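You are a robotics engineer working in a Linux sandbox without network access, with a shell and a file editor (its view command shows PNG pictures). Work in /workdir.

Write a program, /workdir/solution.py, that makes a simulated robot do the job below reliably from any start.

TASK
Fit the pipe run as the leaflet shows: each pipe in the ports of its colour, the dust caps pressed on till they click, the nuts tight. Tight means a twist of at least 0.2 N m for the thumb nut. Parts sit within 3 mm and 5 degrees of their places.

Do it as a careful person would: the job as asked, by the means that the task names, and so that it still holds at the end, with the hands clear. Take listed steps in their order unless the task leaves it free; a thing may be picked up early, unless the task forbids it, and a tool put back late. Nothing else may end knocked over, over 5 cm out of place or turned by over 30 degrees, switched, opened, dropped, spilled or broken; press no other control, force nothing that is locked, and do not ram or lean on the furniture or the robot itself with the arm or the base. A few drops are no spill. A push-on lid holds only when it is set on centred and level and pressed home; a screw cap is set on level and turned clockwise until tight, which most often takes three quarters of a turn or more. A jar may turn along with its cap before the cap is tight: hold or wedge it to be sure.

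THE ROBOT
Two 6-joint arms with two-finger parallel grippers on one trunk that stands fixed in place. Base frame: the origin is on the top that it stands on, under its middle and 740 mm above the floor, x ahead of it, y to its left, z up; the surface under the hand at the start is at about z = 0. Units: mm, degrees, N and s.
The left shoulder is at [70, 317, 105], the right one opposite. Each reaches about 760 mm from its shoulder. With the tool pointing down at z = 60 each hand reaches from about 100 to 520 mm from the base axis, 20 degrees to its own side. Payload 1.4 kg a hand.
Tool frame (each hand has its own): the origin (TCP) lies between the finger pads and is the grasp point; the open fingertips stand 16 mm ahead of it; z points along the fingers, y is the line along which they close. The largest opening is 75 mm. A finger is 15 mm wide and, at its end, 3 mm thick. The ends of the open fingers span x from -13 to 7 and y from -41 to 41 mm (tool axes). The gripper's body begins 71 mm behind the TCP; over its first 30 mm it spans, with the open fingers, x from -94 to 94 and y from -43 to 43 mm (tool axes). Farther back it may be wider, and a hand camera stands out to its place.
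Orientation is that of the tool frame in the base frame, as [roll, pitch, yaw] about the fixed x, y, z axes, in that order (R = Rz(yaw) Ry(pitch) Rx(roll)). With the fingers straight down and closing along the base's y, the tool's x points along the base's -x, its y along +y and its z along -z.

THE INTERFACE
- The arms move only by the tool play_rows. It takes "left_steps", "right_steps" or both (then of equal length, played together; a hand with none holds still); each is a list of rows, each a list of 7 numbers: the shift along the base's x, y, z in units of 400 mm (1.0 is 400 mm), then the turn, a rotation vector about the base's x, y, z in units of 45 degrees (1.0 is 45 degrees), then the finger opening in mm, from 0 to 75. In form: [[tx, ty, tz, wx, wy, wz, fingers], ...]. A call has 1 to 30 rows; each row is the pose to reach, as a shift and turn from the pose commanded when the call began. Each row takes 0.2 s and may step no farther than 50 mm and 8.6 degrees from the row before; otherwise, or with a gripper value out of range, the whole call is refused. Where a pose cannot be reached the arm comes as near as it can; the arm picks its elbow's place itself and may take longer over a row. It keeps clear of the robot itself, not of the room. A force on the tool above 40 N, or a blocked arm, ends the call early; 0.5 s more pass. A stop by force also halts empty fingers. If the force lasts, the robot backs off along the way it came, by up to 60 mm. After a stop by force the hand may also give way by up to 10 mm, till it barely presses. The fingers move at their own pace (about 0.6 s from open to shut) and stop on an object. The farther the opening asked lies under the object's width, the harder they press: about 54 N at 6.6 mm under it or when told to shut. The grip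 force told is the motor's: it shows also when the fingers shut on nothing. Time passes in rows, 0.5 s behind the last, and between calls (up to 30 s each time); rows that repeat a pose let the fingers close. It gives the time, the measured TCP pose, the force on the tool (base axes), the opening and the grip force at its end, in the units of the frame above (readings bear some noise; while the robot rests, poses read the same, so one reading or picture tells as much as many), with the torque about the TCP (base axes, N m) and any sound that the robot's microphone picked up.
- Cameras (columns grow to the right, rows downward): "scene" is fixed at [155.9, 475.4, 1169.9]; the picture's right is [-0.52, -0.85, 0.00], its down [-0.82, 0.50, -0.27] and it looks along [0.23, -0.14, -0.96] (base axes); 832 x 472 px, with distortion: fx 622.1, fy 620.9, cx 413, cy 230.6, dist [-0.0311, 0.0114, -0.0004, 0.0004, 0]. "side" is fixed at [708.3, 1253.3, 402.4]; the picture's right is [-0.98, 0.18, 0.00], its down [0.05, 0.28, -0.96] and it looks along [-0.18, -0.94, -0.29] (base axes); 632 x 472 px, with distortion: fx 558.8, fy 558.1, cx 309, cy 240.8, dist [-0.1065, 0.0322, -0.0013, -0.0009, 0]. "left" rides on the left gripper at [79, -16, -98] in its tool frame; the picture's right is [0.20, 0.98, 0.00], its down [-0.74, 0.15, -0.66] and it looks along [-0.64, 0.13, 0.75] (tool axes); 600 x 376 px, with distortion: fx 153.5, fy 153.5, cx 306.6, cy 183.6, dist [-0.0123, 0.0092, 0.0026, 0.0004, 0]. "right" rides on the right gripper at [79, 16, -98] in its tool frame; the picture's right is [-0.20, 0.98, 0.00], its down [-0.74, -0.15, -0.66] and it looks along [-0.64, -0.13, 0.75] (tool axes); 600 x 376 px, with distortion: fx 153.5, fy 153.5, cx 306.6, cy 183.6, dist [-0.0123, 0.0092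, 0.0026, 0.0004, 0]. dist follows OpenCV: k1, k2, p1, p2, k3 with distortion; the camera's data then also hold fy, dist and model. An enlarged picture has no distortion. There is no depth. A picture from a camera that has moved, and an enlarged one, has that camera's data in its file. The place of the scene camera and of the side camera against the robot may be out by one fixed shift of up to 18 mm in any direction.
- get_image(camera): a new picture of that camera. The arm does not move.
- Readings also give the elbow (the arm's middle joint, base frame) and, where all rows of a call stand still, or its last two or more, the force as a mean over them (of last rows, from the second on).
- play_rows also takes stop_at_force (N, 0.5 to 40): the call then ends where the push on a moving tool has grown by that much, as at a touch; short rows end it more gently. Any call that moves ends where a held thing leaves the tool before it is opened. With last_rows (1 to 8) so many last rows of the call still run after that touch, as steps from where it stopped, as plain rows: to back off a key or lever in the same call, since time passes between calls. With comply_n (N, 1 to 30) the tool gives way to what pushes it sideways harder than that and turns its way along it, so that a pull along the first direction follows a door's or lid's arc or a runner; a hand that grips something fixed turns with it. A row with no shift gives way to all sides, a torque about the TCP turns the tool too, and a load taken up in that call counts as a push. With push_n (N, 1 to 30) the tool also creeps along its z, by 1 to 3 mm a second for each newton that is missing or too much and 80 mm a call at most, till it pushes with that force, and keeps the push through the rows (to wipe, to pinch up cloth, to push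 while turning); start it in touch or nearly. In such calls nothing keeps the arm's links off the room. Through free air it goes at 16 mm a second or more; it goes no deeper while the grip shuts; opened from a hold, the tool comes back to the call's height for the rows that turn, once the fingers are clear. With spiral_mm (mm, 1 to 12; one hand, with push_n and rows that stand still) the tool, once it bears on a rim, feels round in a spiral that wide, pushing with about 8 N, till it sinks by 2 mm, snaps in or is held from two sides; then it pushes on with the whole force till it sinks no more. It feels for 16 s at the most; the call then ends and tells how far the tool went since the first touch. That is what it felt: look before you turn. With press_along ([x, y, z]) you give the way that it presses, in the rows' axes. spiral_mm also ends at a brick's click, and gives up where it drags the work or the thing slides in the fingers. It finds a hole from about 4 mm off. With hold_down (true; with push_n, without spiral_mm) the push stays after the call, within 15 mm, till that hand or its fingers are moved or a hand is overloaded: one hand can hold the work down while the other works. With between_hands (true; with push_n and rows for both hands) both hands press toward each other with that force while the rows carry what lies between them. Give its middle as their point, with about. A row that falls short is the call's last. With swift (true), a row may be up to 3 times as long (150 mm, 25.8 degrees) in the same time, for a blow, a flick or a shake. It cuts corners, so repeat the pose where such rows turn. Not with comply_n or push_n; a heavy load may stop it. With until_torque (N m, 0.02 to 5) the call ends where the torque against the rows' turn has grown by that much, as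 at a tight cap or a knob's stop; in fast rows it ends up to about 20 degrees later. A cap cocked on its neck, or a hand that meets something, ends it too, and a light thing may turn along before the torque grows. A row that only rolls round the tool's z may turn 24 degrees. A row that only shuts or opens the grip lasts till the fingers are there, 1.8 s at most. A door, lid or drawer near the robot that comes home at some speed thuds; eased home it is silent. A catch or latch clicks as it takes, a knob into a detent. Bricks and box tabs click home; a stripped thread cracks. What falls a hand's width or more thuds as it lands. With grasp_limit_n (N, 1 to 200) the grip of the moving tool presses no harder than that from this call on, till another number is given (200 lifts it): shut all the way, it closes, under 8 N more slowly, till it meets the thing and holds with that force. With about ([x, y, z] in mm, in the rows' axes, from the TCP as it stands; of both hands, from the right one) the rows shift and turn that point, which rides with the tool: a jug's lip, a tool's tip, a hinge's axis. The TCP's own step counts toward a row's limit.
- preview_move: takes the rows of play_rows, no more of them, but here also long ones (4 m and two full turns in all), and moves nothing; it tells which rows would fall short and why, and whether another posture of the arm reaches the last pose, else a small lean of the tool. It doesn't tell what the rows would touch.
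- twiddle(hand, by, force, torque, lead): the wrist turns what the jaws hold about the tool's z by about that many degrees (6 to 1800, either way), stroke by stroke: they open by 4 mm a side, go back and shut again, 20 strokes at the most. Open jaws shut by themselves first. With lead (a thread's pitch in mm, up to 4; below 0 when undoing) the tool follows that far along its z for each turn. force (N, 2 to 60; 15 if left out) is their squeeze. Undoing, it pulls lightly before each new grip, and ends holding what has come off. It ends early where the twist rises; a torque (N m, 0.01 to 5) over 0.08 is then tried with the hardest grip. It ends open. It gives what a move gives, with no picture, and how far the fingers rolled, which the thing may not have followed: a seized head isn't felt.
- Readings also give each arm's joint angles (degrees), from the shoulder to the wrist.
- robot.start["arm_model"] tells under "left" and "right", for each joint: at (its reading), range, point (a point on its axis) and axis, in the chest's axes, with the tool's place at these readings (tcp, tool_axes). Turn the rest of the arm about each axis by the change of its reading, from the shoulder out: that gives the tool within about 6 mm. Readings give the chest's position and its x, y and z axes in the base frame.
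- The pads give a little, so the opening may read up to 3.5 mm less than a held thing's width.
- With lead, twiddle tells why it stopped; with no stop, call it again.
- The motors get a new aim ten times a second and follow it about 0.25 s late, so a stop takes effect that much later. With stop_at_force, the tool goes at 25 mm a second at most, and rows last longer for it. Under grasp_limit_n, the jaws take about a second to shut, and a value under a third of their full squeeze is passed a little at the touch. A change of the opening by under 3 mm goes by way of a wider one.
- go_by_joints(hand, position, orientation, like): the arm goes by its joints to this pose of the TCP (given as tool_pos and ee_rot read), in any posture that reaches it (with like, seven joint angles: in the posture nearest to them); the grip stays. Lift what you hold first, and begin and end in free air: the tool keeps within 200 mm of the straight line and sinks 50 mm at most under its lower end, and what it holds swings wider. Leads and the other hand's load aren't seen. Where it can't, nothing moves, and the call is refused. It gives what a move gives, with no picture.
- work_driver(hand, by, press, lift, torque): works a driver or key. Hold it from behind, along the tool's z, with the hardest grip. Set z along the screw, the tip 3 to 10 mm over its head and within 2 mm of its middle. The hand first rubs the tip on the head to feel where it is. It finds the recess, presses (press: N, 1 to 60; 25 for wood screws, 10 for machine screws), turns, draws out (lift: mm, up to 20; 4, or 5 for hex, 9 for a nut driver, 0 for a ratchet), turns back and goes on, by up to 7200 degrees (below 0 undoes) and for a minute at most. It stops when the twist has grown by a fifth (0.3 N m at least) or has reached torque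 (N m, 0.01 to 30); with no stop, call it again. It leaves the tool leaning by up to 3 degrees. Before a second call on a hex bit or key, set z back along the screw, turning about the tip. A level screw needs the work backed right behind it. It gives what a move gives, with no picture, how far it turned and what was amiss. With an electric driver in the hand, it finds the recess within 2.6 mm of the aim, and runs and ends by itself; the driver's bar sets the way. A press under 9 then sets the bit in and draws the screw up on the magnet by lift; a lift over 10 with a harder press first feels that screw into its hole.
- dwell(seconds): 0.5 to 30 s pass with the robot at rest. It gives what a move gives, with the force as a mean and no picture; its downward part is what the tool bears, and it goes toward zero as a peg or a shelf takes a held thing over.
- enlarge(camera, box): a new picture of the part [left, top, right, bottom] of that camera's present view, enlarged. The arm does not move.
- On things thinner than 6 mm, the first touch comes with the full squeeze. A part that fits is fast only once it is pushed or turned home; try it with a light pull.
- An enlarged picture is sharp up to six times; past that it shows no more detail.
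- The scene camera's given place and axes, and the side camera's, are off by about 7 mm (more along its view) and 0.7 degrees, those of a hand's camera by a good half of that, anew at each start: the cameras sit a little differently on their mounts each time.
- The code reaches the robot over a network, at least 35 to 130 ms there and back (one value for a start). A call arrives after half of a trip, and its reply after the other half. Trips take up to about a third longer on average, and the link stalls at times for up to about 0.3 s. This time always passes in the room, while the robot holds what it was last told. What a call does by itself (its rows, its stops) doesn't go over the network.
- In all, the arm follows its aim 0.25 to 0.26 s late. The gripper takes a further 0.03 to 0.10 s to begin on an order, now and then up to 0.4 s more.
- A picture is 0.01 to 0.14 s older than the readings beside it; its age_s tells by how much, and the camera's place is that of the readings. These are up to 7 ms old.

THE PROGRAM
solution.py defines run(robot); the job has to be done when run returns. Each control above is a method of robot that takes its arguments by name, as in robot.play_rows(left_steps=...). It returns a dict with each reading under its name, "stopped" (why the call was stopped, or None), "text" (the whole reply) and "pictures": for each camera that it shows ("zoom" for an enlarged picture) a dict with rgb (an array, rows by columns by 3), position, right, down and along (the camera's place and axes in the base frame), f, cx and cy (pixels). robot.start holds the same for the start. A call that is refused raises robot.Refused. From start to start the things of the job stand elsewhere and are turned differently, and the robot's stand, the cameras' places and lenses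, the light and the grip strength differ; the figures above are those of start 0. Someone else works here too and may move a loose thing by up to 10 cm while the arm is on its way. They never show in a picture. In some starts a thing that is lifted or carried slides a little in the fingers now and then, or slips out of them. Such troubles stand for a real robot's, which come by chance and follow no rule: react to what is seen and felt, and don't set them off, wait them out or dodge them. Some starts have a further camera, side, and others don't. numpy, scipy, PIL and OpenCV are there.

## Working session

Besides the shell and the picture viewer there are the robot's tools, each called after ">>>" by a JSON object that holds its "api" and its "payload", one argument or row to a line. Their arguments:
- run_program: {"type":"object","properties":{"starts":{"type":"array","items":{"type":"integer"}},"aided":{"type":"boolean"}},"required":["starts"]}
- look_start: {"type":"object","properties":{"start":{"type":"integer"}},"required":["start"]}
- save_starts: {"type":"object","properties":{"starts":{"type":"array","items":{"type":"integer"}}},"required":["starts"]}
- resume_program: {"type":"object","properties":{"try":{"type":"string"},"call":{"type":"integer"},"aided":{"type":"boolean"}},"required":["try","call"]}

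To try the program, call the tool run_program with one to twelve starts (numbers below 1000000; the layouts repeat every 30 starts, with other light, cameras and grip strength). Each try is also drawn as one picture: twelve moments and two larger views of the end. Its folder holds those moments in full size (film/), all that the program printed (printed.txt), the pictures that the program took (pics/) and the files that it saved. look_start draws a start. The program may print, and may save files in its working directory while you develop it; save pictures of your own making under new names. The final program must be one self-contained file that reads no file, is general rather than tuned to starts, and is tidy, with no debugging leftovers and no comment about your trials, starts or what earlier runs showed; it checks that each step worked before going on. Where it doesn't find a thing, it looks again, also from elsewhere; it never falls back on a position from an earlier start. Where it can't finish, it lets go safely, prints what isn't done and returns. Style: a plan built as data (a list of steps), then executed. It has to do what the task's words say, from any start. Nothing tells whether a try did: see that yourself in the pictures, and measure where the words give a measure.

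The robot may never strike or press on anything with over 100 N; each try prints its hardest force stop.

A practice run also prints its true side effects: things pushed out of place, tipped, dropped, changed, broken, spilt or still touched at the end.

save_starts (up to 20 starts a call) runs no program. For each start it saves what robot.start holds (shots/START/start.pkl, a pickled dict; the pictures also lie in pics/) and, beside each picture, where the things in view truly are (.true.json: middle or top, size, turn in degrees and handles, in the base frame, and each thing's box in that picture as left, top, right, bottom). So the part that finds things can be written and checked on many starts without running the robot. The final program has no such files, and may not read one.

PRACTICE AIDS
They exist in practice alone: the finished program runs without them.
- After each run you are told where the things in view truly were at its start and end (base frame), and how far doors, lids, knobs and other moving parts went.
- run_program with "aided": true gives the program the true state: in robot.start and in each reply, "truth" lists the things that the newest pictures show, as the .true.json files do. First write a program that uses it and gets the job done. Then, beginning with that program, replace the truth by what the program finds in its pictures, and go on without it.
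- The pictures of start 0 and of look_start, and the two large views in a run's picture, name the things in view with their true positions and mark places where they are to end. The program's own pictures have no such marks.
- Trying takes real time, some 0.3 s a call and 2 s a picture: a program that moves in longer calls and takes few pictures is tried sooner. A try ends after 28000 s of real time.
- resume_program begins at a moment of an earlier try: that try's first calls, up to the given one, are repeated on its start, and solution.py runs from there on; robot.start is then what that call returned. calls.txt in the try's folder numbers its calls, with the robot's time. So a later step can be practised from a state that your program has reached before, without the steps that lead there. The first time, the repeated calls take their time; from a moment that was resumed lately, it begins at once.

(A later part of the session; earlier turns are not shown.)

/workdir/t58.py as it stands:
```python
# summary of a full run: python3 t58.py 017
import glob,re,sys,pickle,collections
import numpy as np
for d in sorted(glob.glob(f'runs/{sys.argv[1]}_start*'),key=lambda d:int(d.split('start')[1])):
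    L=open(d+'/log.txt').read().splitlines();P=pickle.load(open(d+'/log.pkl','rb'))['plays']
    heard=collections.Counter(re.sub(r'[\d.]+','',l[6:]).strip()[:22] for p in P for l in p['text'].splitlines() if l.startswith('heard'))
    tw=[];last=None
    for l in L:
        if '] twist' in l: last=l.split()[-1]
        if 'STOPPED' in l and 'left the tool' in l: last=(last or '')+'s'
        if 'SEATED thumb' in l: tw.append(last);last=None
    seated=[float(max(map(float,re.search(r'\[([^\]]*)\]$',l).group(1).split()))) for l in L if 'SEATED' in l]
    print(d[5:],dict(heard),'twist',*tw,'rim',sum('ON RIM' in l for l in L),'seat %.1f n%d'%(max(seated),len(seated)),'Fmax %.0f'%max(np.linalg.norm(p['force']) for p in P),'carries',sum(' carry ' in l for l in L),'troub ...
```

>>> {"api": "run_program", "payload": {
  "starts": [93,94,95,96,98,99,100,103,104,105,107,109]
}}

```text
start 93: the program ran to its end; ended at 553 s after 418 calls; force stops 0; side effects: none; picture: runs/023_start93/film.png
truly, at the start (base frame, mm): red banded pipe middle [429.0, 243.0, 23.0], turned 163.0 degrees; yellow banded pipe middle [257.0, -54.0, 25.0], turned -156.0 degrees; blue banded pipe middle [342.0, 58.0, 27.0], turned 0.0 degrees; green banded pipe middle [342.0, 169.0, 39.0], turned 0.0 degrees; purple banded pipe middle [342.0, 132.0, 39.0], turned 0.0 degrees; black clamp block middle [261.0, -469.0, 9.0], turned -110.0 degrees; black clamp block middle [320.0, -590.0, 9.0], turned 180.0 degrees; brown clamp block middle [101.0, -427.0, 12.0], turned -104.0 degrees; brown clamp block middle [450.0, -532.0, 12.0], turned -94.0 degrees; cream clamp block middle [143.0, -569.0, 8.0], turned 20.0 degrees; cream clamp block middle [507.0, -653.0, 8.0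], turned -149.0 degrees; thumb nut middle [414.0, -707.0, 10.0], turned 152.0 degrees; thumb nut middle [342.0, -706.0, 10.0], turned 92.0 degrees; thumb nut middle [182.0, -286.0, 10.0], turned -157.0 degrees; thumb nut middle [422.0, -400.0, 10.0], turned -28.0 degrees; dust cap middle [152.0, -674.0, 9.0], turned 24.0 degrees
truly, at the end (base frame, mm): red banded pipe middle [429.0, 243.0, 23.0], turned 163.0 degrees; yellow banded pipe middle [307.0, -221.0, 43.0], turned 90.0 degrees; blue banded pipe middle [342.0, 58.0, 27.0], turned 0.0 degrees; green banded pipe middle [342.0, 169.0, 39.0], turned 0.0 degrees; purple banded pipe middle [342.0, 132.0, 39.0], turned 0.0 degrees; black clamp block middle [307.0, -176.0, 49.0], turned -90.0 degrees; black clamp block middle [307.0, -266.0, 49.0], turned -90.0 degrees; brown clamp block middle [101.0, -427.0, 12.0], turned -104.0 degrees; brown clamp block middle [450.0, -532.0, 12.0], turned -94.0 degrees; cream clamp block middle [143.0, -569.0, 8.0], turned 20.0 degrees; cream clamp block middle [507.0, -653.0, 8.0], turned -149.0 degrees; thumb nut middle [414.0, -707.0, 10.0], turned 152.0 degrees; thumb nut middle [342.0, -706.0, 10.0], turned 92.0 degrees; thumb nut middle [182.0, -286.0, 10.0], turned -157.0 degrees; thumb nut middle [422.0, -400.0, 10.0], turned -28.0 degrees; dust cap middle [246.0, -72.0, 43.0], turned 153.0 degrees
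Stopped, since something is in the way of the fingers at the yellow pipe.
Not done: plug in the short pipes; lay the brown blocks; plug in the long pipes; lay the cream blocks; tighten the thumb nuts.
6 552.6 115 854 1

start 94: the program ran to its end; ended at 2195 s after 1259 calls; force stops 0; side effects: none; picture: runs/023_start94/film.png
truly, at the start (base frame, mm): red banded pipe middle [400.0, 440.0, 23.0], turned -157.0 degrees; yellow banded pipe middle [366.0, 108.0, 25.0], turned -49.0 degrees; blue banded pipe middle [342.0, 258.0, 27.0], turned 0.0 degrees; green banded pipe middle [342.0, 369.0, 39.0], turned 0.0 degrees; purple banded pipe middle [342.0, 332.0, 39.0], turned 0.0 degrees; black clamp block middle [230.0, -251.0, 9.0], turned -86.0 degrees; black clamp block middle [421.0, -255.0, 9.0], turned -92.0 degrees; brown clamp block middle [291.0, -303.0, 12.0], turned -87.0 degrees; brown clamp block middle [260.0, -544.0, 12.0], turned 100.0 degrees; cream clamp block middle [256.0, -360.0, 8.0], turned -83.0 degrees; cream clamp block middle [539.0, -336.0, 8.0], turned -98.0 degrees; thumb nut middle [169.0, 21.0, 10.0], turned -19.0 degrees; thumb nut middle [17.0, -194.0, 10.0], turned 24.0 degrees; thumb nut middle [310.0, -437.0, 10.0], turned 13.0 degrees; thumb nut middle [81.0, -426.0, 10.0], turned -161.0 degrees; dust cap middle [419.0, -307.0, 9.0], turned 57.0 degrees
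truly, at the end (base frame, mm): red banded pipe middle [277.0, -20.0, 43.0], turned 90.0 degrees; yellow banded pipe middle [307.0, -20.0, 43.0], turned -90.0 degrees; blue banded pipe middle [337.0, -21.0, 43.0], turned -90.0 degrees; green banded pipe middle [292.0, -20.0, 55.0], turned -90.0 degrees; purple banded pipe middle [322.0, -19.0, 55.0], turned -90.0 degrees; black clamp block middle [307.0, -65.0, 49.0], turned -90.0 degrees; black clamp block middle [307.0, 24.0, 49.0], turned -90.0 degrees; brown clamp block middle [308.0, 25.0, 70.0], turned -90.0 degrees; brown clamp block middle [307.0, -66.0, 70.0], turned 90.0 degrees; cream clamp block middle [307.0, -65.0, 90.0], turned -90.0 degrees; cream clamp block middle [307.0, 25.0, 90.0], turned -90.0 degrees; thumb nut middle [363.0, 25.0, 108.0], turned -5.0 degrees; thumb nut middle [251.0, -65.0, 108.0], turned -148.0 degrees; thumb nut middle [363.0, -65.0, 108.0], turned 47.0 degrees; thumb nut middle [251.0, 25.0, 108.0], turned 20.0 degrees; dust cap middle [246.0, -168.0, 43.0], turned 96.0 degrees
The pipe run is fitted.
19 2195.3 254 3351 1

start 95: the program ran to its end; ended at 2259 s after 1254 calls; force stops 0; side effects: none; picture: runs/023_start95/film.png
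truly, at the start (base frame, mm): red banded pipe middle [326.0, 159.0, 24.0], turned -12.0 degrees; yellow banded pipe middle [342.0, 221.0, 27.0], turned 0.0 degrees; blue banded pipe middle [342.0, 258.0, 27.0], turned 0.0 degrees; green banded pipe middle [342.0, 369.0, 39.0], turned 0.0 degrees; purple banded pipe middle [342.0, 332.0, 39.0], turned 0.0 degrees; black clamp block middle [435.0, -21.0, 9.0], turned -174.0 degrees; black clamp block middle [423.0, -248.0, 9.0], turned -90.0 degrees; brown clamp block middle [318.0, -349.0, 12.0], turned 171.0 degrees; brown clamp block middle [449.0, -292.0, 12.0], turned -85.0 degrees; cream clamp block middle [154.0, -490.0, 8.0], turned 28.0 degrees; cream clamp block middle [72.0, -131.0, 8.0], turned -60.0 degrees; thumb nut middle [443.0, -161.0, 10.0], turned 71.0 degrees; thumb nut middle [122.0, -232.0, 10.0], turned -27.0 degrees; thumb nut middle [245.0, -254.0, 10.0], turned -93.0 degrees; thumb nut middle [525.0, -395.0, 10.0], turned -108.0 degrees; dust cap middle [444.0, -208.0, 9.0], turned -123.0 degrees
truly, at the end (base frame, mm): red banded pipe middle [277.0, -20.0, 43.0], turned -90.0 degrees; yellow banded pipe middle [307.0, -20.0, 43.0], turned -90.0 degrees; blue banded pipe middle [337.0, -19.0, 43.0], turned -90.0 degrees; green banded pipe middle [292.0, -19.0, 55.0], turned -90.0 degrees; purple banded pipe middle [322.0, -20.0, 55.0], turned -90.0 degrees; black clamp block middle [308.0, 26.0, 49.0], turned -90.0 degrees; black clamp block middle [308.0, -66.0, 49.0], turned -90.0 degrees; brown clamp block middle [307.0, -66.0, 70.0], turned 90.0 degrees; brown clamp block middle [307.0, 24.0, 70.0], turned -90.0 degrees; cream clamp block middle [306.0, -65.0, 90.0], turned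 90.0 degrees; cream clamp block middle [307.0, 25.0, 90.0], turned 90.0 degrees; thumb nut middle [363.0, -65.0, 108.0], turned 48.0 degrees; thumb nut middle [251.0, -65.0, 108.0], turned 131.0 degrees; thumb nut middle [363.0, 25.0, 108.0], turned -108.0 degrees; thumb nut middle [251.0, 25.0, 108.0], turned -73.0 degrees; dust cap middle [246.0, -168.0, 43.0], turned -161.0 degrees
The pipe run is fitted.
19 2258.6 252 3423 1

start 96: the program ran to its end; ended at 2441 s after 1342 calls; force stops 0; side effects: none; picture: runs/023_start96/film.png
truly, at the start (base frame, mm): red banded pipe middle [342.0, 445.0, 27.0], turned 0.0 degrees; yellow banded pipe middle [323.0, 621.0, 23.0], turned 159.0 degrees; blue banded pipe middle [280.0, 315.0, 23.0], turned -178.0 degrees; green banded pipe middle [342.0, 519.0, 39.0], turned 0.0 degrees; purple banded pipe middle [342.0, 482.0, 39.0], turned 0.0 degrees; black clamp block middle [265.0, -93.0, 9.0], turned -85.0 degrees; black clamp block middle [434.0, -109.0, 9.0], turned -91.0 degrees; brown clamp block middle [355.0, -412.0, 12.0], turned -113.0 degrees; brown clamp block middle [455.0, -157.0, 12.0], turned 87.0 degrees; cream clamp block middle [261.0, -190.0, 8.0], turned 79.0 degrees; cream clamp block middle [529.0, -209.0, 8.0], turned -91.0 degrees; thumb nut middle [165.0, -36.0, 10.0], turned -35.0 degrees; thumb nut middle [380.0, -286.0, 10.0], turned 28.0 degrees; thumb nut middle [634.0, -202.0, 10.0], turned 5.0 degrees; thumb nut middle [57.0, -160.0, 10.0], turned -105.0 degrees; dust cap middle [503.0, -273.0, 9.0], turned -122.0 degrees
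truly, at the end (base frame, mm): red banded pipe middle [277.0, 129.0, 43.0], turned -90.0 degrees; yellow banded pipe middle [307.0, 131.0, 43.0], turned 90.0 degrees; blue banded pipe middle [337.0, 130.0, 43.0], turned 90.0 degrees; green banded pipe middle [292.0, 130.0, 55.0], turned -90.0 degrees; purple banded pipe middle [322.0, 130.0, 55.0], turned -90.0 degrees; black clamp block middle [307.0, 176.0, 49.0], turned -90.0 degrees; black clamp block middle [307.0, 84.0, 49.0], turned -90.0 degrees; brown clamp block middle [307.0, 85.0, 70.0], turned -90.0 degrees; brown clamp block middle [307.0, 176.0, 70.0], turned 90.0 degrees; cream clamp block middle [306.0, 176.0, 90.0], turned 90.0 degrees; cream clamp block middle [306.0, 85.0, 90.0], turned -90.0 degrees; thumb nut middle [363.0, 175.0, 108.0], turned -8.0 degrees; thumb nut middle [363.0, 85.0, 108.0], turned 78.0 degrees; thumb nut middle [251.0, 175.0, 108.0], turned 49.0 degrees; thumb nut middle [251.0, 85.0, 108.0], turned -30.0 degrees; dust cap middle [246.0, -18.0, 43.0], turned -180.0 degrees
The pipe run is fitted.
19 2441.1 285 3754 1

start 98: the program ran to its end; ended at 2161 s after 1238 calls; force stops 0; side effects: none; picture: runs/023_start98/film.png
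truly, at the start (base frame, mm): red banded pipe middle [342.0, 395.0, 27.0], turned 0.0 degrees; yellow banded pipe middle [342.0, 321.0, 27.0], turned 0.0 degrees; blue banded pipe middle [342.0, 358.0, 27.0], turned 0.0 degrees; green banded pipe middle [342.0, 469.0, 39.0], turned 0.0 degrees; purple banded pipe middle [342.0, 432.0, 39.0], turned 0.0 degrees; black clamp block middle [265.0, -149.0, 9.0], turned -90.0 degrees; black clamp block middle [422.0, -166.0, 9.0], turned -86.0 degrees; brown clamp block middle [189.0, -197.0, 12.0], turned -94.0 degrees; brown clamp block middle [412.0, -352.0, 12.0], turned -111.0 degrees; cream clamp block middle [343.0, -528.0, 8.0], turned -112.0 degrees; cream clamp block middle [490.0, -237.0, 8.0], turned -96.0 degrees; thumb nut middle [234.0, -411.0, 10.0], turned 113.0 degrees; thumb nut middle [586.0, -170.0, 10.0], turned -9.0 degrees; thumb nut middle [300.0, -366.0, 10.0], turned 46.0 degrees; thumb nut middle [173.0, -372.0, 10.0], turned -38.0 degrees; dust cap middle [304.0, -192.0, 9.0], turned 69.0 degrees
truly, at the end (base frame, mm): red banded pipe middle [277.0, 80.0, 43.0], turned -90.0 degrees; yellow banded pipe middle [307.0, 81.0, 43.0], turned -90.0 degrees; blue banded pipe middle [337.0, 80.0, 43.0], turned -90.0 degrees; green banded pipe middle [292.0, 80.0, 55.0], turned -90.0 degrees; purple banded pipe middle [322.0, 80.0, 55.0], turned -90.0 degrees; black clamp block middle [308.0, 125.0, 49.0], turned 90.0 degrees; black clamp block middle [308.0, 34.0, 49.0], turned -90.0 degrees; brown clamp block middle [307.0, 125.0, 70.0], turned 90.0 degrees; brown clamp block middle [308.0, 34.0, 70.0], turned -90.0 degrees; cream clamp block middle [307.0, 126.0, 90.0], turned -90.0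 degrees; cream clamp block middle [307.0, 36.0, 90.0], turned -90.0 degrees; thumb nut middle [363.0, 125.0, 108.0], turned -139.0 degrees; thumb nut middle [251.0, 35.0, 108.0], turned -51.0 degrees; thumb nut middle [363.0, 35.0, 108.0], turned 100.0 degrees; thumb nut middle [251.0, 125.0, 108.0], turned 130.0 degrees; dust cap middle [368.0, -68.0, 43.0], turned 101.0 degrees
The pipe run is fitted.
19 2161.2 258 3292 1

start 99: the program ran to its end; ended at 2295 s after 1278 calls; force stops 0; side effects: none; picture: runs/023_start99/film.png
truly, at the start (base frame, mm): red banded pipe middle [248.0, 618.0, 23.0], turned -159.0 degrees; yellow banded pipe middle [342.0, 371.0, 27.0], turned 0.0 degrees; blue banded pipe middle [330.0, 269.0, 25.0], turned 148.0 degrees; green banded pipe middle [342.0, 519.0, 39.0], turned 0.0 degrees; purple banded pipe middle [342.0, 482.0, 39.0], turned 0.0 degrees; black clamp block middle [424.0, -410.0, 9.0], turned 116.0 degrees; black clamp block middle [470.0, -109.0, 9.0], turned 88.0 degrees; brown clamp block middle [249.0, -378.0, 12.0], turned 1.0 degrees; brown clamp block middle [589.0, -217.0, 12.0], turned -90.0 degrees; cream clamp block middle [125.0, 0.0, 8.0], turned -13.0 degrees; cream clamp block middle [310.0, -167.0, 8.0], turned 120.0 degrees; thumb nut middle [451.0, -301.0, 10.0], turned -65.0 degrees; thumb nut middle [195.0, 109.0, 10.0], turned 67.0 degrees; thumb nut middle [444.0, -47.0, 10.0], turned -66.0 degrees; thumb nut middle [346.0, -67.0, 10.0], turned -50.0 degrees; dust cap middle [337.0, -288.0, 9.0], turned -2.0 degrees
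truly, at the end (base frame, mm): red banded pipe middle [277.0, 131.0, 43.0], turned 90.0 degrees; yellow banded pipe middle [307.0, 131.0, 43.0], turned -90.0 degrees; blue banded pipe middle [337.0, 131.0, 43.0], turned 90.0 degrees; green banded pipe middle [292.0, 130.0, 55.0], turned -90.0 degrees; purple banded pipe middle [322.0, 130.0, 55.0], turned -90.0 degrees; black clamp block middle [307.0, 84.0, 49.0], turned 90.0 degrees; black clamp block middle [307.0, 176.0, 49.0], turned 90.0 degrees; brown clamp block middle [307.0, 174.0, 70.0], turned 90.0 degrees; brown clamp block middle [307.0, 84.0, 70.0], turned -90.0 degrees; cream clamp block middle [307.0, 176.0, 90.0], turned 90.0 degrees; cream clamp block middle [307.0, 86.0, 90.0], turned 90.0 degrees; thumb nut middle [251.0, 85.0, 108.0], turned -20.0 degrees; thumb nut middle [363.0, 175.0, 108.0], turned -58.0 degrees; thumb nut middle [363.0, 85.0, 108.0], turned -69.0 degrees; thumb nut middle [251.0, 175.0, 108.0], turned 32.0 degrees; dust cap middle [246.0, -18.0, 43.0], turned 48.0 degrees
The pipe run is fitted.
19 2295.3 271 3385 1

start 100: the program ran to its end; ended at 2261 s after 1256 calls; force stops 0; side effects: none; picture: runs/023_start100/film.png
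truly, at the start (base frame, mm): red banded pipe middle [256.0, -88.0, 25.0], turned -146.0 degrees; yellow banded pipe middle [356.0, 229.0, 23.0], turned -18.0 degrees; blue banded pipe middle [342.0, 58.0, 27.0], turned 0.0 degrees; green banded pipe middle [342.0, 169.0, 39.0], turned 0.0 degrees; purple banded pipe middle [342.0, 132.0, 39.0], turned 0.0 degrees; black clamp block middle [154.0, -432.0, 9.0], turned -100.0 degrees; black clamp block middle [496.0, -735.0, 9.0], turned 61.0 degrees; brown clamp block middle [257.0, -502.0, 12.0], turned -90.0 degrees; brown clamp block middle [432.0, -421.0, 12.0], turned 156.0 degrees; cream clamp block middle [72.0, -584.0, 8.0], turned 180.0 degrees; cream clamp block middle [322.0, -567.0, 8.0], turned -97.0 degrees; thumb nut middle [156.0, -367.0, 10.0], turned -117.0 degrees; thumb nut middle [266.0, -627.0, 10.0], turned -135.0 degrees; thumb nut middle [362.0, -650.0, 10.0], turned 116.0 degrees; thumb nut middle [464.0, -646.0, 10.0], turned 36.0 degrees; dust cap middle [281.0, -681.0, 9.0], turned 141.0 degrees
truly, at the end (base frame, mm): red banded pipe middle [277.0, -219.0, 43.0], turned 90.0 degrees; yellow banded pipe middle [307.0, -220.0, 43.0], turned -90.0 degrees; blue banded pipe middle [337.0, -220.0, 43.0], turned -90.0 degrees; green banded pipe middle [292.0, -220.0, 55.0], turned -90.0 degrees; purple banded pipe middle [322.0, -220.0, 55.0], turned 90.0 degrees; black clamp block middle [307.0, -175.0, 49.0], turned -90.0 degrees; black clamp block middle [307.0, -265.0, 49.0], turned 90.0 degrees; brown clamp block middle [308.0, -175.0, 70.0], turned -90.0 degrees; brown clamp block middle [308.0, -265.0, 70.0], turned 90.0 degrees; cream clamp block middle [307.0, -265.0,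 90.0], turned -90.0 degrees; cream clamp block middle [307.0, -175.0, 90.0], turned -90.0 degrees; thumb nut middle [251.0, -265.0, 108.0], turned 57.0 degrees; thumb nut middle [363.0, -175.0, 108.0], turned -70.0 degrees; thumb nut middle [363.0, -265.0, 108.0], turned 102.0 degrees; thumb nut middle [251.0, -175.0, 108.0], turned 102.0 degrees; dust cap middle [368.0, -368.0, 43.0], turned -122.0 degrees
The pipe run is fitted.
19 2261.0 269 3445 1

start 103: the program ran to its end; ended at 2268 s after 1338 calls; force stops 0; side effects: none; picture: runs/023_start103/film.png
truly, at the start (base frame, mm): red banded pipe middle [253.0, 309.0, 25.0], turned -134.0 degrees; yellow banded pipe middle [342.0, 421.0, 27.0], turned 0.0 degrees; blue banded pipe middle [342.0, 458.0, 27.0], turned 0.0 degrees; green banded pipe middle [342.0, 569.0, 39.0], turned 0.0 degrees; purple banded pipe middle [342.0, 532.0, 39.0], turned 0.0 degrees; black clamp block middle [101.0, 22.0, 9.0], turned -153.0 degrees; black clamp block middle [375.0, -72.0, 9.0], turned -167.0 degrees; brown clamp block middle [256.0, -107.0, 12.0], turned -85.0 degrees; brown clamp block middle [502.0, -118.0, 12.0], turned -89.0 degrees; cream clamp block middle [28.0, -134.0, 8.0], turned -81.0 degrees; cream clamp block middle [425.0, -337.0, 8.0], turned -4.0 degrees; thumb nut middle [242.0, -165.0, 10.0], turned 130.0 degrees; thumb nut middle [351.0, -309.0, 10.0], turned 172.0 degrees; thumb nut middle [284.0, -298.0, 10.0], turned 94.0 degrees; thumb nut middle [524.0, -252.0, 10.0], turned 12.0 degrees; dust cap middle [133.0, -133.0, 9.0], turned -49.0 degrees
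truly, at the end (base frame, mm): red banded pipe middle [277.0, 180.0, 43.0], turned 90.0 degrees; yellow banded pipe middle [307.0, 180.0, 43.0], turned -90.0 degrees; blue banded pipe middle [337.0, 180.0, 43.0], turned -90.0 degrees; green banded pipe middle [292.0, 180.0, 55.0], turned -90.0 degrees; purple banded pipe middle [322.0, 180.0, 55.0], turned -90.0 degrees; black clamp block middle [308.0, 136.0, 49.0], turned -90.0 degrees; black clamp block middle [308.0, 226.0, 49.0], turned -90.0 degrees; brown clamp block middle [308.0, 225.0, 70.0], turned -90.0 degrees; brown clamp block middle [308.0, 134.0, 70.0], turned -90.0 degrees; cream clamp block middle [307.0, 225.0, 90.0], turned -90.0 degrees; cream clamp block middle [308.0, 135.0, 90.0], turned -90.0 degrees; thumb nut middle [363.0, 225.0, 108.0], turned 160.0 degrees; thumb nut middle [251.0, 225.0, 108.0], turned -123.0 degrees; thumb nut middle [363.0, 135.0, 108.0], turned 172.0 degrees; thumb nut middle [251.0, 135.0, 108.0], turned 68.0 degrees; dust cap middle [368.0, 328.0, 43.0], turned -50.0 degrees
The pipe run is fitted.
19 2267.8 277 3627 1

start 104: the program ran to its end; ended at 2296 s after 1309 calls; force stops 0; side effects: none; picture: runs/023_start104/film.png
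truly, at the start (base frame, mm): red banded pipe middle [342.0, 195.0, 27.0], turned 0.0 degrees; yellow banded pipe middle [342.0, 121.0, 27.0], turned 0.0 degrees; blue banded pipe middle [344.0, 52.0, 25.0], turned 172.0 degrees; green banded pipe middle [342.0, 269.0, 39.0], turned 0.0 degrees; purple banded pipe middle [342.0, 232.0, 39.0], turned 0.0 degrees; black clamp block middle [162.0, -306.0, 9.0], turned -161.0 degrees; black clamp block middle [440.0, -124.0, 9.0], turned -22.0 degrees; brown clamp block middle [257.0, -402.0, 12.0], turned -90.0 degrees; brown clamp block middle [425.0, -348.0, 12.0], turned -2.0 degrees; cream clamp block middle [228.0, -468.0, 8.0], turned -92.0 degrees; cream clamp block middle [448.0, -610.0, 8.0], turned -83.0 degrees; thumb nut middle [311.0, -548.0, 10.0], turned 161.0 degrees; thumb nut middle [451.0, -222.0, 10.0], turned -1.0 degrees; thumb nut middle [110.0, -447.0, 10.0], turned -17.0 degrees; thumb nut middle [417.0, -525.0, 10.0], turned 28.0 degrees; dust cap middle [123.0, -533.0, 9.0], turned 83.0 degrees
truly, at the end (base frame, mm): red banded pipe middle [277.0, -119.0, 43.0], turned -90.0 degrees; yellow banded pipe middle [307.0, -120.0, 43.0], turned -90.0 degrees; blue banded pipe middle [337.0, -119.0, 43.0], turned 90.0 degrees; green banded pipe middle [292.0, -119.0, 55.0], turned -90.0 degrees; purple banded pipe middle [322.0, -120.0, 55.0], turned -90.0 degrees; black clamp block middle [307.0, -165.0, 49.0], turned -90.0 degrees; black clamp block middle [307.0, -74.0, 49.0], turned -90.0 degrees; brown clamp block middle [307.0, -75.0, 70.0], turned -90.0 degrees; brown clamp block middle [307.0, -165.0, 70.0], turned 90.0 degrees; cream clamp block middle [307.0, -76.0, 90.0],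 turned -90.0 degrees; cream clamp block middle [306.0, -165.0, 90.0], turned -90.0 degrees; thumb nut middle [363.0, -75.0, 108.0], turned -166.0 degrees; thumb nut middle [363.0, -165.0, 108.0], turned 5.0 degrees; thumb nut middle [251.0, -165.0, 108.0], turned 98.0 degrees; thumb nut middle [251.0, -75.0, 108.0], turned 46.0 degrees; dust cap middle [368.0, 28.0, 43.0], turned -128.0 degrees
The pipe run is fitted.
19 2295.7 277 3533 2

start 105: the program ran to its end; ended at 2167 s after 1251 calls; force stops 0; side effects: none; picture: runs/023_start105/film.png
truly, at the start (base frame, mm): red banded pipe middle [342.0, 595.0, 27.0], turned 0.0 degrees; yellow banded pipe middle [331.0, 456.0, 25.0], turned -21.0 degrees; blue banded pipe middle [305.0, 746.0, 23.0], turned 154.0 degrees; green banded pipe middle [342.0, 669.0, 39.0], turned 0.0 degrees; purple banded pipe middle [342.0, 632.0, 39.0], turned 0.0 degrees; black clamp block middle [58.0, 152.0, 9.0], turned -115.0 degrees; black clamp block middle [272.0, -234.0, 9.0], turned -90.0 degrees; brown clamp block middle [155.0, -6.0, 12.0], turned 93.0 degrees; brown clamp block middle [500.0, -6.0, 12.0], turned -102.0 degrees; cream clamp block middle [311.0, -48.0, 8.0], turned -92.0 degrees; cream clamp block middle [405.0, -230.0, 8.0], turned -33.0 degrees; thumb nut middle [320.0, 10.0, 10.0], turned 149.0 degrees; thumb nut middle [143.0, -183.0, 10.0], turned 119.0 degrees; thumb nut middle [83.0, -111.0, 10.0], turned -68.0 degrees; thumb nut middle [388.0, 18.0, 10.0], turned -89.0 degrees; dust cap middle [171.0, -98.0, 9.0], turned -144.0 degrees
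truly, at the end (base frame, mm): red banded pipe middle [277.0, 281.0, 43.0], turned 90.0 degrees; yellow banded pipe middle [307.0, 280.0, 43.0], turned -90.0 degrees; blue banded pipe middle [337.0, 280.0, 43.0], turned 90.0 degrees; green banded pipe middle [293.0, 280.0, 55.0], turned -90.0 degrees; purple banded pipe middle [322.0, 280.0, 55.0], turned -90.0 degrees; black clamp block middle [308.0, 325.0, 49.0], turned -90.0 degrees; black clamp block middle [308.0, 236.0, 49.0], turned 90.0 degrees; brown clamp block middle [308.0, 325.0, 70.0], turned 90.0 degrees; brown clamp block middle [308.0, 235.0, 70.0], turned -90.0 degrees; cream clamp block middle [307.0, 325.0, 90.0], turned -90.0 degrees; cream clamp block middle [307.0, 236.0, 90.0], turned 89.0 degrees; thumb nut middle [363.0, 325.0, 108.0], turned 175.0 degrees; thumb nut middle [251.0, 235.0, 108.0], turned -119.0 degrees; thumb nut middle [363.0, 235.0, 108.0], turned -13.0 degrees; thumb nut middle [251.0, 325.0, 108.0], turned -66.0 degrees; dust cap middle [368.0, 132.0, 43.0], turned -20.0 degrees
The pipe run is fitted.
19 2167.0 257 3413 0

start 107: the program ran to its end; ended at 2064 s after 1239 calls; force stops 0; side effects: none; picture: runs/023_start107/film.png
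truly, at the start (base frame, mm): red banded pipe middle [342.0, 395.0, 27.0], turned 0.0 degrees; yellow banded pipe middle [342.0, 321.0, 27.0], turned 0.0 degrees; blue banded pipe middle [342.0, 358.0, 27.0], turned 0.0 degrees; green banded pipe middle [342.0, 469.0, 39.0], turned 0.0 degrees; purple banded pipe middle [342.0, 432.0, 39.0], turned 0.0 degrees; black clamp block middle [217.0, -468.0, 9.0], turned 141.0 degrees; black clamp block middle [419.0, 15.0, 9.0], turned 5.0 degrees; brown clamp block middle [55.0, -150.0, 12.0], turned -162.0 degrees; brown clamp block middle [329.0, -135.0, 12.0], turned 101.0 degrees; cream clamp block middle [393.0, -235.0, 8.0], turned -73.0 degrees; cream clamp block middle [310.0, -353.0, 8.0], turned 92.0 degrees; thumb nut middle [279.0, -233.0, 10.0], turned 11.0 degrees; thumb nut middle [208.0, -135.0, 10.0], turned -154.0 degrees; thumb nut middle [209.0, -379.0, 10.0], turned 95.0 degrees; thumb nut middle [520.0, -350.0, 10.0], turned -30.0 degrees; dust cap middle [150.0, -1.0, 9.0], turned 100.0 degrees
truly, at the end (base frame, mm): red banded pipe middle [278.0, 79.0, 43.0], turned -90.0 degrees; yellow banded pipe middle [308.0, 81.0, 43.0], turned -90.0 degrees; blue banded pipe middle [337.0, 80.0, 43.0], turned -90.0 degrees; green banded pipe middle [292.0, 80.0, 55.0], turned -90.0 degrees; purple banded pipe middle [323.0, 80.0, 55.0], turned -90.0 degrees; black clamp block middle [308.0, 125.0, 49.0], turned 90.0 degrees; black clamp block middle [308.0, 35.0, 49.0], turned -90.0 degrees; brown clamp block middle [308.0, 35.0, 70.0], turned -89.0 degrees; brown clamp block middle [307.0, 125.0, 70.0], turned 90.0 degrees; cream clamp block middle [308.0, 125.0, 90.0], turned -90.0 degrees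; cream clamp block middle [307.0, 35.0, 90.0], turned 89.0 degrees; thumb nut middle [363.0, 35.0, 108.0], turned 31.0 degrees; thumb nut middle [363.0, 125.0, 108.0], turned -137.0 degrees; thumb nut middle [251.0, 35.0, 108.0], turned 175.0 degrees; thumb nut middle [251.0, 125.0, 108.0], turned 23.0 degrees; dust cap middle [368.0, 228.0, 43.0], turned 158.0 degrees
The pipe run is fitted.
19 2064.0 250 3215 0

start 109: the program ran to its end; ended at 2086 s after 1207 calls; force stops 0; side effects: none; picture: runs/023_start109/film.png
truly, at the start (base frame, mm): red banded pipe middle [342.0, 395.0, 27.0], turned 0.0 degrees; yellow banded pipe middle [342.0, 321.0, 27.0], turned 0.0 degrees; blue banded pipe middle [342.0, 358.0, 27.0], turned 0.0 degrees; green banded pipe middle [342.0, 469.0, 39.0], turned 0.0 degrees; purple banded pipe middle [342.0, 432.0, 39.0], turned 0.0 degrees; black clamp block middle [426.0, 2.0, 9.0], turned -1.0 degrees; black clamp block middle [545.0, -305.0, 9.0], turned -119.0 degrees; brown clamp block middle [149.0, -61.0, 12.0], turned -40.0 degrees; brown clamp block middle [492.0, -180.0, 12.0], turned -95.0 degrees; cream clamp block middle [212.0, -192.0, 8.0], turned -47.0 degrees; cream clamp block middle [422.0, -500.0, 8.0], turned -58.0 degrees; thumb nut middle [104.0, -154.0, 10.0], turned -16.0 degrees; thumb nut middle [164.0, -388.0, 10.0], turned -77.0 degrees; thumb nut middle [527.0, -416.0, 10.0], turned -52.0 degrees; thumb nut middle [243.0, -278.0, 10.0], turned 9.0 degrees; dust cap middle [382.0, -300.0, 9.0], turned 21.0 degrees
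truly, at the end (base frame, mm): red banded pipe middle [277.0, 80.0, 43.0], turned -90.0 degrees; yellow banded pipe middle [307.0, 80.0, 43.0], turned -90.0 degrees; blue banded pipe middle [337.0, 80.0, 43.0], turned -90.0 degrees; green banded pipe middle [292.0, 80.0, 55.0], turned -90.0 degrees; purple banded pipe middle [322.0, 80.0, 55.0], turned -90.0 degrees; black clamp block middle [307.0, 126.0, 49.0], turned 90.0 degrees; black clamp block middle [307.0, 34.0, 49.0], turned -90.0 degrees; brown clamp block middle [307.0, 126.0, 70.0], turned 90.0 degrees; brown clamp block middle [308.0, 35.0, 70.0], turned -90.0 degrees; cream clamp block middle [308.0, 35.0, 90.0], turned 90.0 degrees; cream clamp block middle [307.0, 125.0, 90.0], turned -90.0 degrees; thumb nut middle [363.0, 125.0, 108.0], turned 29.0 degrees; thumb nut middle [251.0, 35.0, 108.0], turned 40.0 degrees; thumb nut middle [251.0, 125.0, 108.0], turned 12.0 degrees; thumb nut middle [363.0, 35.0, 108.0], turned 67.0 degrees; dust cap middle [368.0, -68.0, 43.0], turned -28.0 degrees
The pipe run is fitted.
19 2085.9 251 3229 0
```

```bash
cd /workdir && cp -r src src_023 && python3 t58.py 023 | cut -c1-200 && grep -n "carry yellow" runs/023_start93/log.txt | cut -c1-200 && tail -60 runs/023_start93/log.txt | cut -c1-220
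```

```text
023_start93 {'snap': 4} twist rim 1 seat 2.3 n7 Fmax 15 carries 8 troubles 1
023_start94 {'snap': 4} twist 0.55 0.57 0.53 0.52 rim 0 seat 1.3 n19 Fmax 15 carries 22 troubles 1
023_start95 {'snap': 4} twist 0.53 0.53 0.53 0.51 rim 0 seat 1.0 n19 Fmax 15 carries 21 troubles 1
023_start96 {'snap': 4} twist 0.52 0.54 0.56 0.50 rim 0 seat 2.0 n19 Fmax 16 carries 21 troubles 1
023_start98 {'snap': 4} twist 0.52 0.53 0.50 0.51 rim 0 seat 2.1 n20 Fmax 25 carries 20 troubles 1
023_start99 {'snap': 4} twist 0.56 0.53 0.52 0.51 rim 0 seat 2.0 n19 Fmax 14 carries 22 troubles 1
023_start100 {'snap': 4} twist 0.55 0.50 0.51 0.54 rim 0 seat 1.6 n19 Fmax 24 carries 21 troubles 1
023_start103 {'snap': 4} twist 0.50 0.50 0.55 0.51 rim 1 seat 1.8 n19 Fmax 27 carries 21 troubles 1
023_start104 {'snap': 4} twist 0.53 0.50 0.52 0.52 rim 0 seat 1.9 n19 Fmax 16 carries 23 troubles 2
023_start105 {'snap': 4} twist 0.57 0.50 0.51 0.54 rim 1 seat 0.8 n19 Fmax 13 carries 22 troubles 0
023_start107 {'snap': 4} twist 0.51 0.55 0.55 0.54 rim 0 seat 3.1 n21 Fmax 25 carries 21 troubles 0
023_start109 {'snap': 4} twist 0.54 0.53 0.51 0.51 rim 0 seat 1.7 n19 Fmax 15 carries 19 troubles 0
123:[144 189s] carry yellow pipe left 0 [0. 0. 0.] [-66.   0.   7.] from [248. -49.  36.] to [337. 360.  39.] tilt 0.00
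296:[351 466s] carry yellow pipe left 0 [  0. -32.   0.] [-11.71   0.     5.94] from [337. 361.  39.] to [ 297. -219.   58.] tilt 0.08
[342 456s] hold across 0.28 sup 0.54 [-0.    0.09 -0.21 -0.09  0.11  0.03] 
[342 456s] correct r black block pic [342] ok sup 0.54 n 157 moved [-0.   0.  -0.  -0.1  0.1 -0. ] at [ 297. -265.   97.]
[343 458s] lower [-0.09 -0.42 40.42 -0.09 -0.25 40.44] push -10.36
[344 459s] lower [-0.3  -0.77 19.77 -0.3  -0.4  19.97] push 0.98
[345 461s] lower [-0.49 -0.46  1.69 -0.49 -0.48  2.27] push 2.64
[346 462s] press 3 [-1.32 -0.61  0.07 -1.32 -0.63 -0.05] F [0.4 0.6 4.1] push 0.14 ['heard: snap']
[350 466s] correct r base plate pic [350] ok sup 0.75 n 895 moved [-0.   0.   0.3  0.1  0.   0. ] at [ 297. -219.    0.]
[351 466s] correct r black block pic [351] ok sup 0.67 n 127 moved [-0.5 -0.4 -0.5  0.2 -0.  -0.1] at [ 296. -265.   40.]
[351 466s] SEATED black block [-0.5  -0.48]
[351 466s] SNAP 6 yellow pipe
[351 466s] plan yellow pipe 0 direct left 6.75 first None
[351 466s] carry yellow pipe left 0 [  0. -32.   0.] [-11.71   0.     5.94] from [337. 361.  39.] to [ 297. -219.   58.] tilt 0.08
[358 478s] shows yellow pipe (0.54 1.00) (0.02 0.88)
[358 478s] correct l yellow pipe pic [358] ok sup 0.69 n 139 moved [ 0.4 -0.5 -5.7  0.1  0.3  0.1] at [338. 360.  33.]
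[360 480s] correct l yellow pipe pic [360] ok sup 0.80 n 155 moved [-0.7  0.6  1.   0.4  0.2  0.1] at [337. 361.  35.]
[361 482s] grasp miss [-1.67 -0.62  1.97] push 1.73
[362 484s] grasp miss [1.46 0.25 0.75] push 1.96
[363 485s] closed 11.10 56.00 off [ 1.6  -0.   -0.15 -0.17  0.3   0.  ]
[365 487s] hold across 0.96 sup 0.75 [ 0.4   0.21  0.4  -0.09 -0.23 -0.14] 
[365 487s] correct l yellow pipe pic [365] ok sup 0.75 n 128 moved [ 0.3  0.2  0.4 -0.1 -0.2 -0.1] at [334. 361.  60.]
[365 487s] off plan [ 1.2   0.22 -0.29 -0.01  0.13 -0.01] room [25.74 13.61] gap [15.41 10.39 46.6 ]
[369 496s] hold across 0.80 sup 0.72 [-0.91  0.05  0.26 -0.03  0.28  0.19] 
[369 496s] correct l yellow pipe pic [369] ok sup 0.70 n 132 moved [-0.5 -0.   0.1  0.   0.2  0.1] at [ 296. -220.   87.]
[370 496s] correct l base plate pic [370] ok sup 0.56 n 266 moved [-2.2 10.5 -1.5 -0.2 -0.1  0.4] at [ 307. -217.   -1.]
[372 499s] hold across 0.49 sup 0.63 [-0.54 -0.01  0.13 -0.1   0.15  0.06] 
[372 499s] correct l yellow pipe pic [372] ok sup 0.64 n 121 moved [-0.2 -0.   0.  -0.2  0.1  0. ] at [ 298. -217.   75.]
[373 499s] correct l base plate pic [373] ok sup 0.64 n 413 moved [-0.2 -0.6  1.1  0.1  0.   0.1] at [ 298. -218.    1.]
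[375 500s] hold across 0.56 sup 0.62 [-0.66  0.03  0.31 -0.11  0.12  0.16] 
[375 500s] correct l yellow pipe pic [375] ok sup 0.61 n 124 moved [-0.2  0.   0.1 -0.1  0.   0. ] at [ 299. -217.   71.]
[376 500s] correct l base plate pic [376] ok sup 0.65 n 377 moved [-0.8 -0.4 -1.   0.   0.2  0. ] at [ 298. -218.   -1.]
[378 502s] hold across 0.38 sup 0.61 [-0.39 -0.03  0.13 -0.09  0.07  0.09] 
[378 502s] correct l yellow pipe pic [378] ok sup 0.63 n 126 moved [-0.1 -0.   0.  -0.1  0.   0. ] at [ 298. -218.   71.]
[379 502s] correct l base plate pic [379] ok sup 0.65 n 400 moved [ 0.2 -0.3  0.3 -0.  -0.  -0. ] at [ 298. -218.    0.]
[380 504s] step 17.00 miss [-1.59 -1.06 14.41 -1.61 -0.51 11.8 ] lag [-0.28 -2.2  -0.33 -0.6  -0.59 -0.61] F [-1.8  2.1 -3.8] push -8.88
[381 505s] step 17.00 miss [-0.88 -0.27 15.86 -0.89 -0.25 14.13] lag [-0.28 -2.45 -0.21 -0.84 -0.63 -0.59] F [-0.5  0.6 -4.6] push -9.51
[382 507s] step 17.00 miss [ 1.33  1.15 18.82  1.32  0.78 19.24] lag [-0.28 -2.56  0.35 -0.95 -0.68 -0.26] F [-1.   4.2 -4.9] push -9.77
[383 508s] step 18.00 miss [-0.86 -0.23 18.19 -0.87 -0.65 16.36] lag [-0.26  0.68  0.72  0.12 -0.44  0.6 ] F [ 0.3 -1.7  1.1] push -1.48
[384 509s] step 17.27 miss [-1.4  -0.87 14.79 -1.43 -0.87 11.68] lag [-0.25  0.37  0.26 -0.72 -0.44  0.59] F [ 2.5 -3.5  1.8] push -2.29
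[385 510s] step 17.00 miss [-1.34 -0.84 14.79 -1.36 -0.83 11.72] lag [-0.25 -1.54  0.26 -0.97 -0.44  0.37] F [-1.1  1.3 -2. ] push -7.17
[386 511s] step 11.26 miss [ 0.2  -0.   14.08  0.19 -0.01 11.98] lag [-0.25  1.07  0.28 -1.02 -0.44  0.37] F [ 0.5 -0.4  2.3] push -0.49
[387 512s] step 11.03 miss [ 0.42  0.14 12.61  0.41  0.14 10.42] lag [-0.25  1.18  0.08 -0.82 -0.44  0.37] F [ 3.4 -4.5  5.5] push -0.20
[388 514s] step 9.52 miss [ 0.2   0.04 11.92  0.18  0.03  9.49] lag [-0.25  1.36 -0.08 -0.4  -0.44  0.37] F [-1.5  3.6  1.3] push 0.26
[389 515s] step 8.71 miss [ 0.2   0.04 11.92  0.18  0.03  9.49] lag [-0.25  1.55 -0.08 -0.65 -0.44  0.37] F [-1.6  1.9  1.2] push 0.74
[390 516s] step 8.71 miss [-0.28 -0.23  9.19 -0.3  -0.15  5.84] lag [-0.25  1.56 -0.38 -0.5  -0.44  0.35] F [-0.5  3.4  1.5] push 0.75
[391 517s] step 5.51 miss [-0.37 -0.26  8.39 -0.4  -0.19  4.73] lag [-0.25  1.65 -0.37 -0.68 -0.44  0.35] F [-0.7  1.5  1.5] push 1.00
[392 518s] step 4.56 miss [ 0.03 -0.1   8.11  0.01  0.01  4.64] lag [-0.25  1.8  -0.32 -0.8  -0.44  0.34] F [-0.1 -0.4  2.4] push 1.37
[393 520s] step 4.37 miss [ 0.01 -0.24  5.78 -0.03 -0.09  1.63] lag [-0.24  1.73 -0.38 -0.8  -0.44  0.31] F [ 0.2 -0.7  2. ] push 1.17
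[394 520s] hold across 0.55 sup 0.65 [-0.55  0.    0.1  -0.07  0.11  0.16] 
[394 520s] correct l yellow pipe pic [394] ok sup 0.67 n 131 moved [-0.1  0.   0.  -0.1  0.   0. ] at [ 299. -219.   62.]
[395 521s] press 3 [-0.7  -0.56  2.68 -0.77 -0.31 -2.67] F [-1.4  3.8  2.9] push 1.51 []
[396 523s] press 6 [-1.44 -0.58  0.33 -1.53 -0.14 -5.95] F [-0.7  1.1  9.2] push 5.12 []
[400 526s] correct l base plate pic [400] ok sup 0.72 n 494 moved [-0.1 -0.3 -0.4 -0.   0.   0. ] at [ 298. -218.   -0.]
[401 526s] correct l yellow pipe pic [401] ok sup 0.62 n 146 moved [-0.   0.6  1.8  0.2  0.3  0.1] at [ 299. -218.   60.]
[401 526s] SEATED yellow pipe [2.26 1.24]
[404 531s] grasp miss [-0.12  0.37  2.4 ] push 0.12
[405 532s] grasp miss [ 1.15 -2.    3.61] push 0.80
[406 533s] grasp miss [ 0.29 -0.25 -1.61] push 0.30
[407 534s] grasp miss [ 1.32 -2.52 10.69] push -6.56
[408 536s] grasp miss [-0.06  0.14  5.15] push 1.53
[409 537s] TROUBLE Trouble something is in the way of the fingers at the yellow pipe
```

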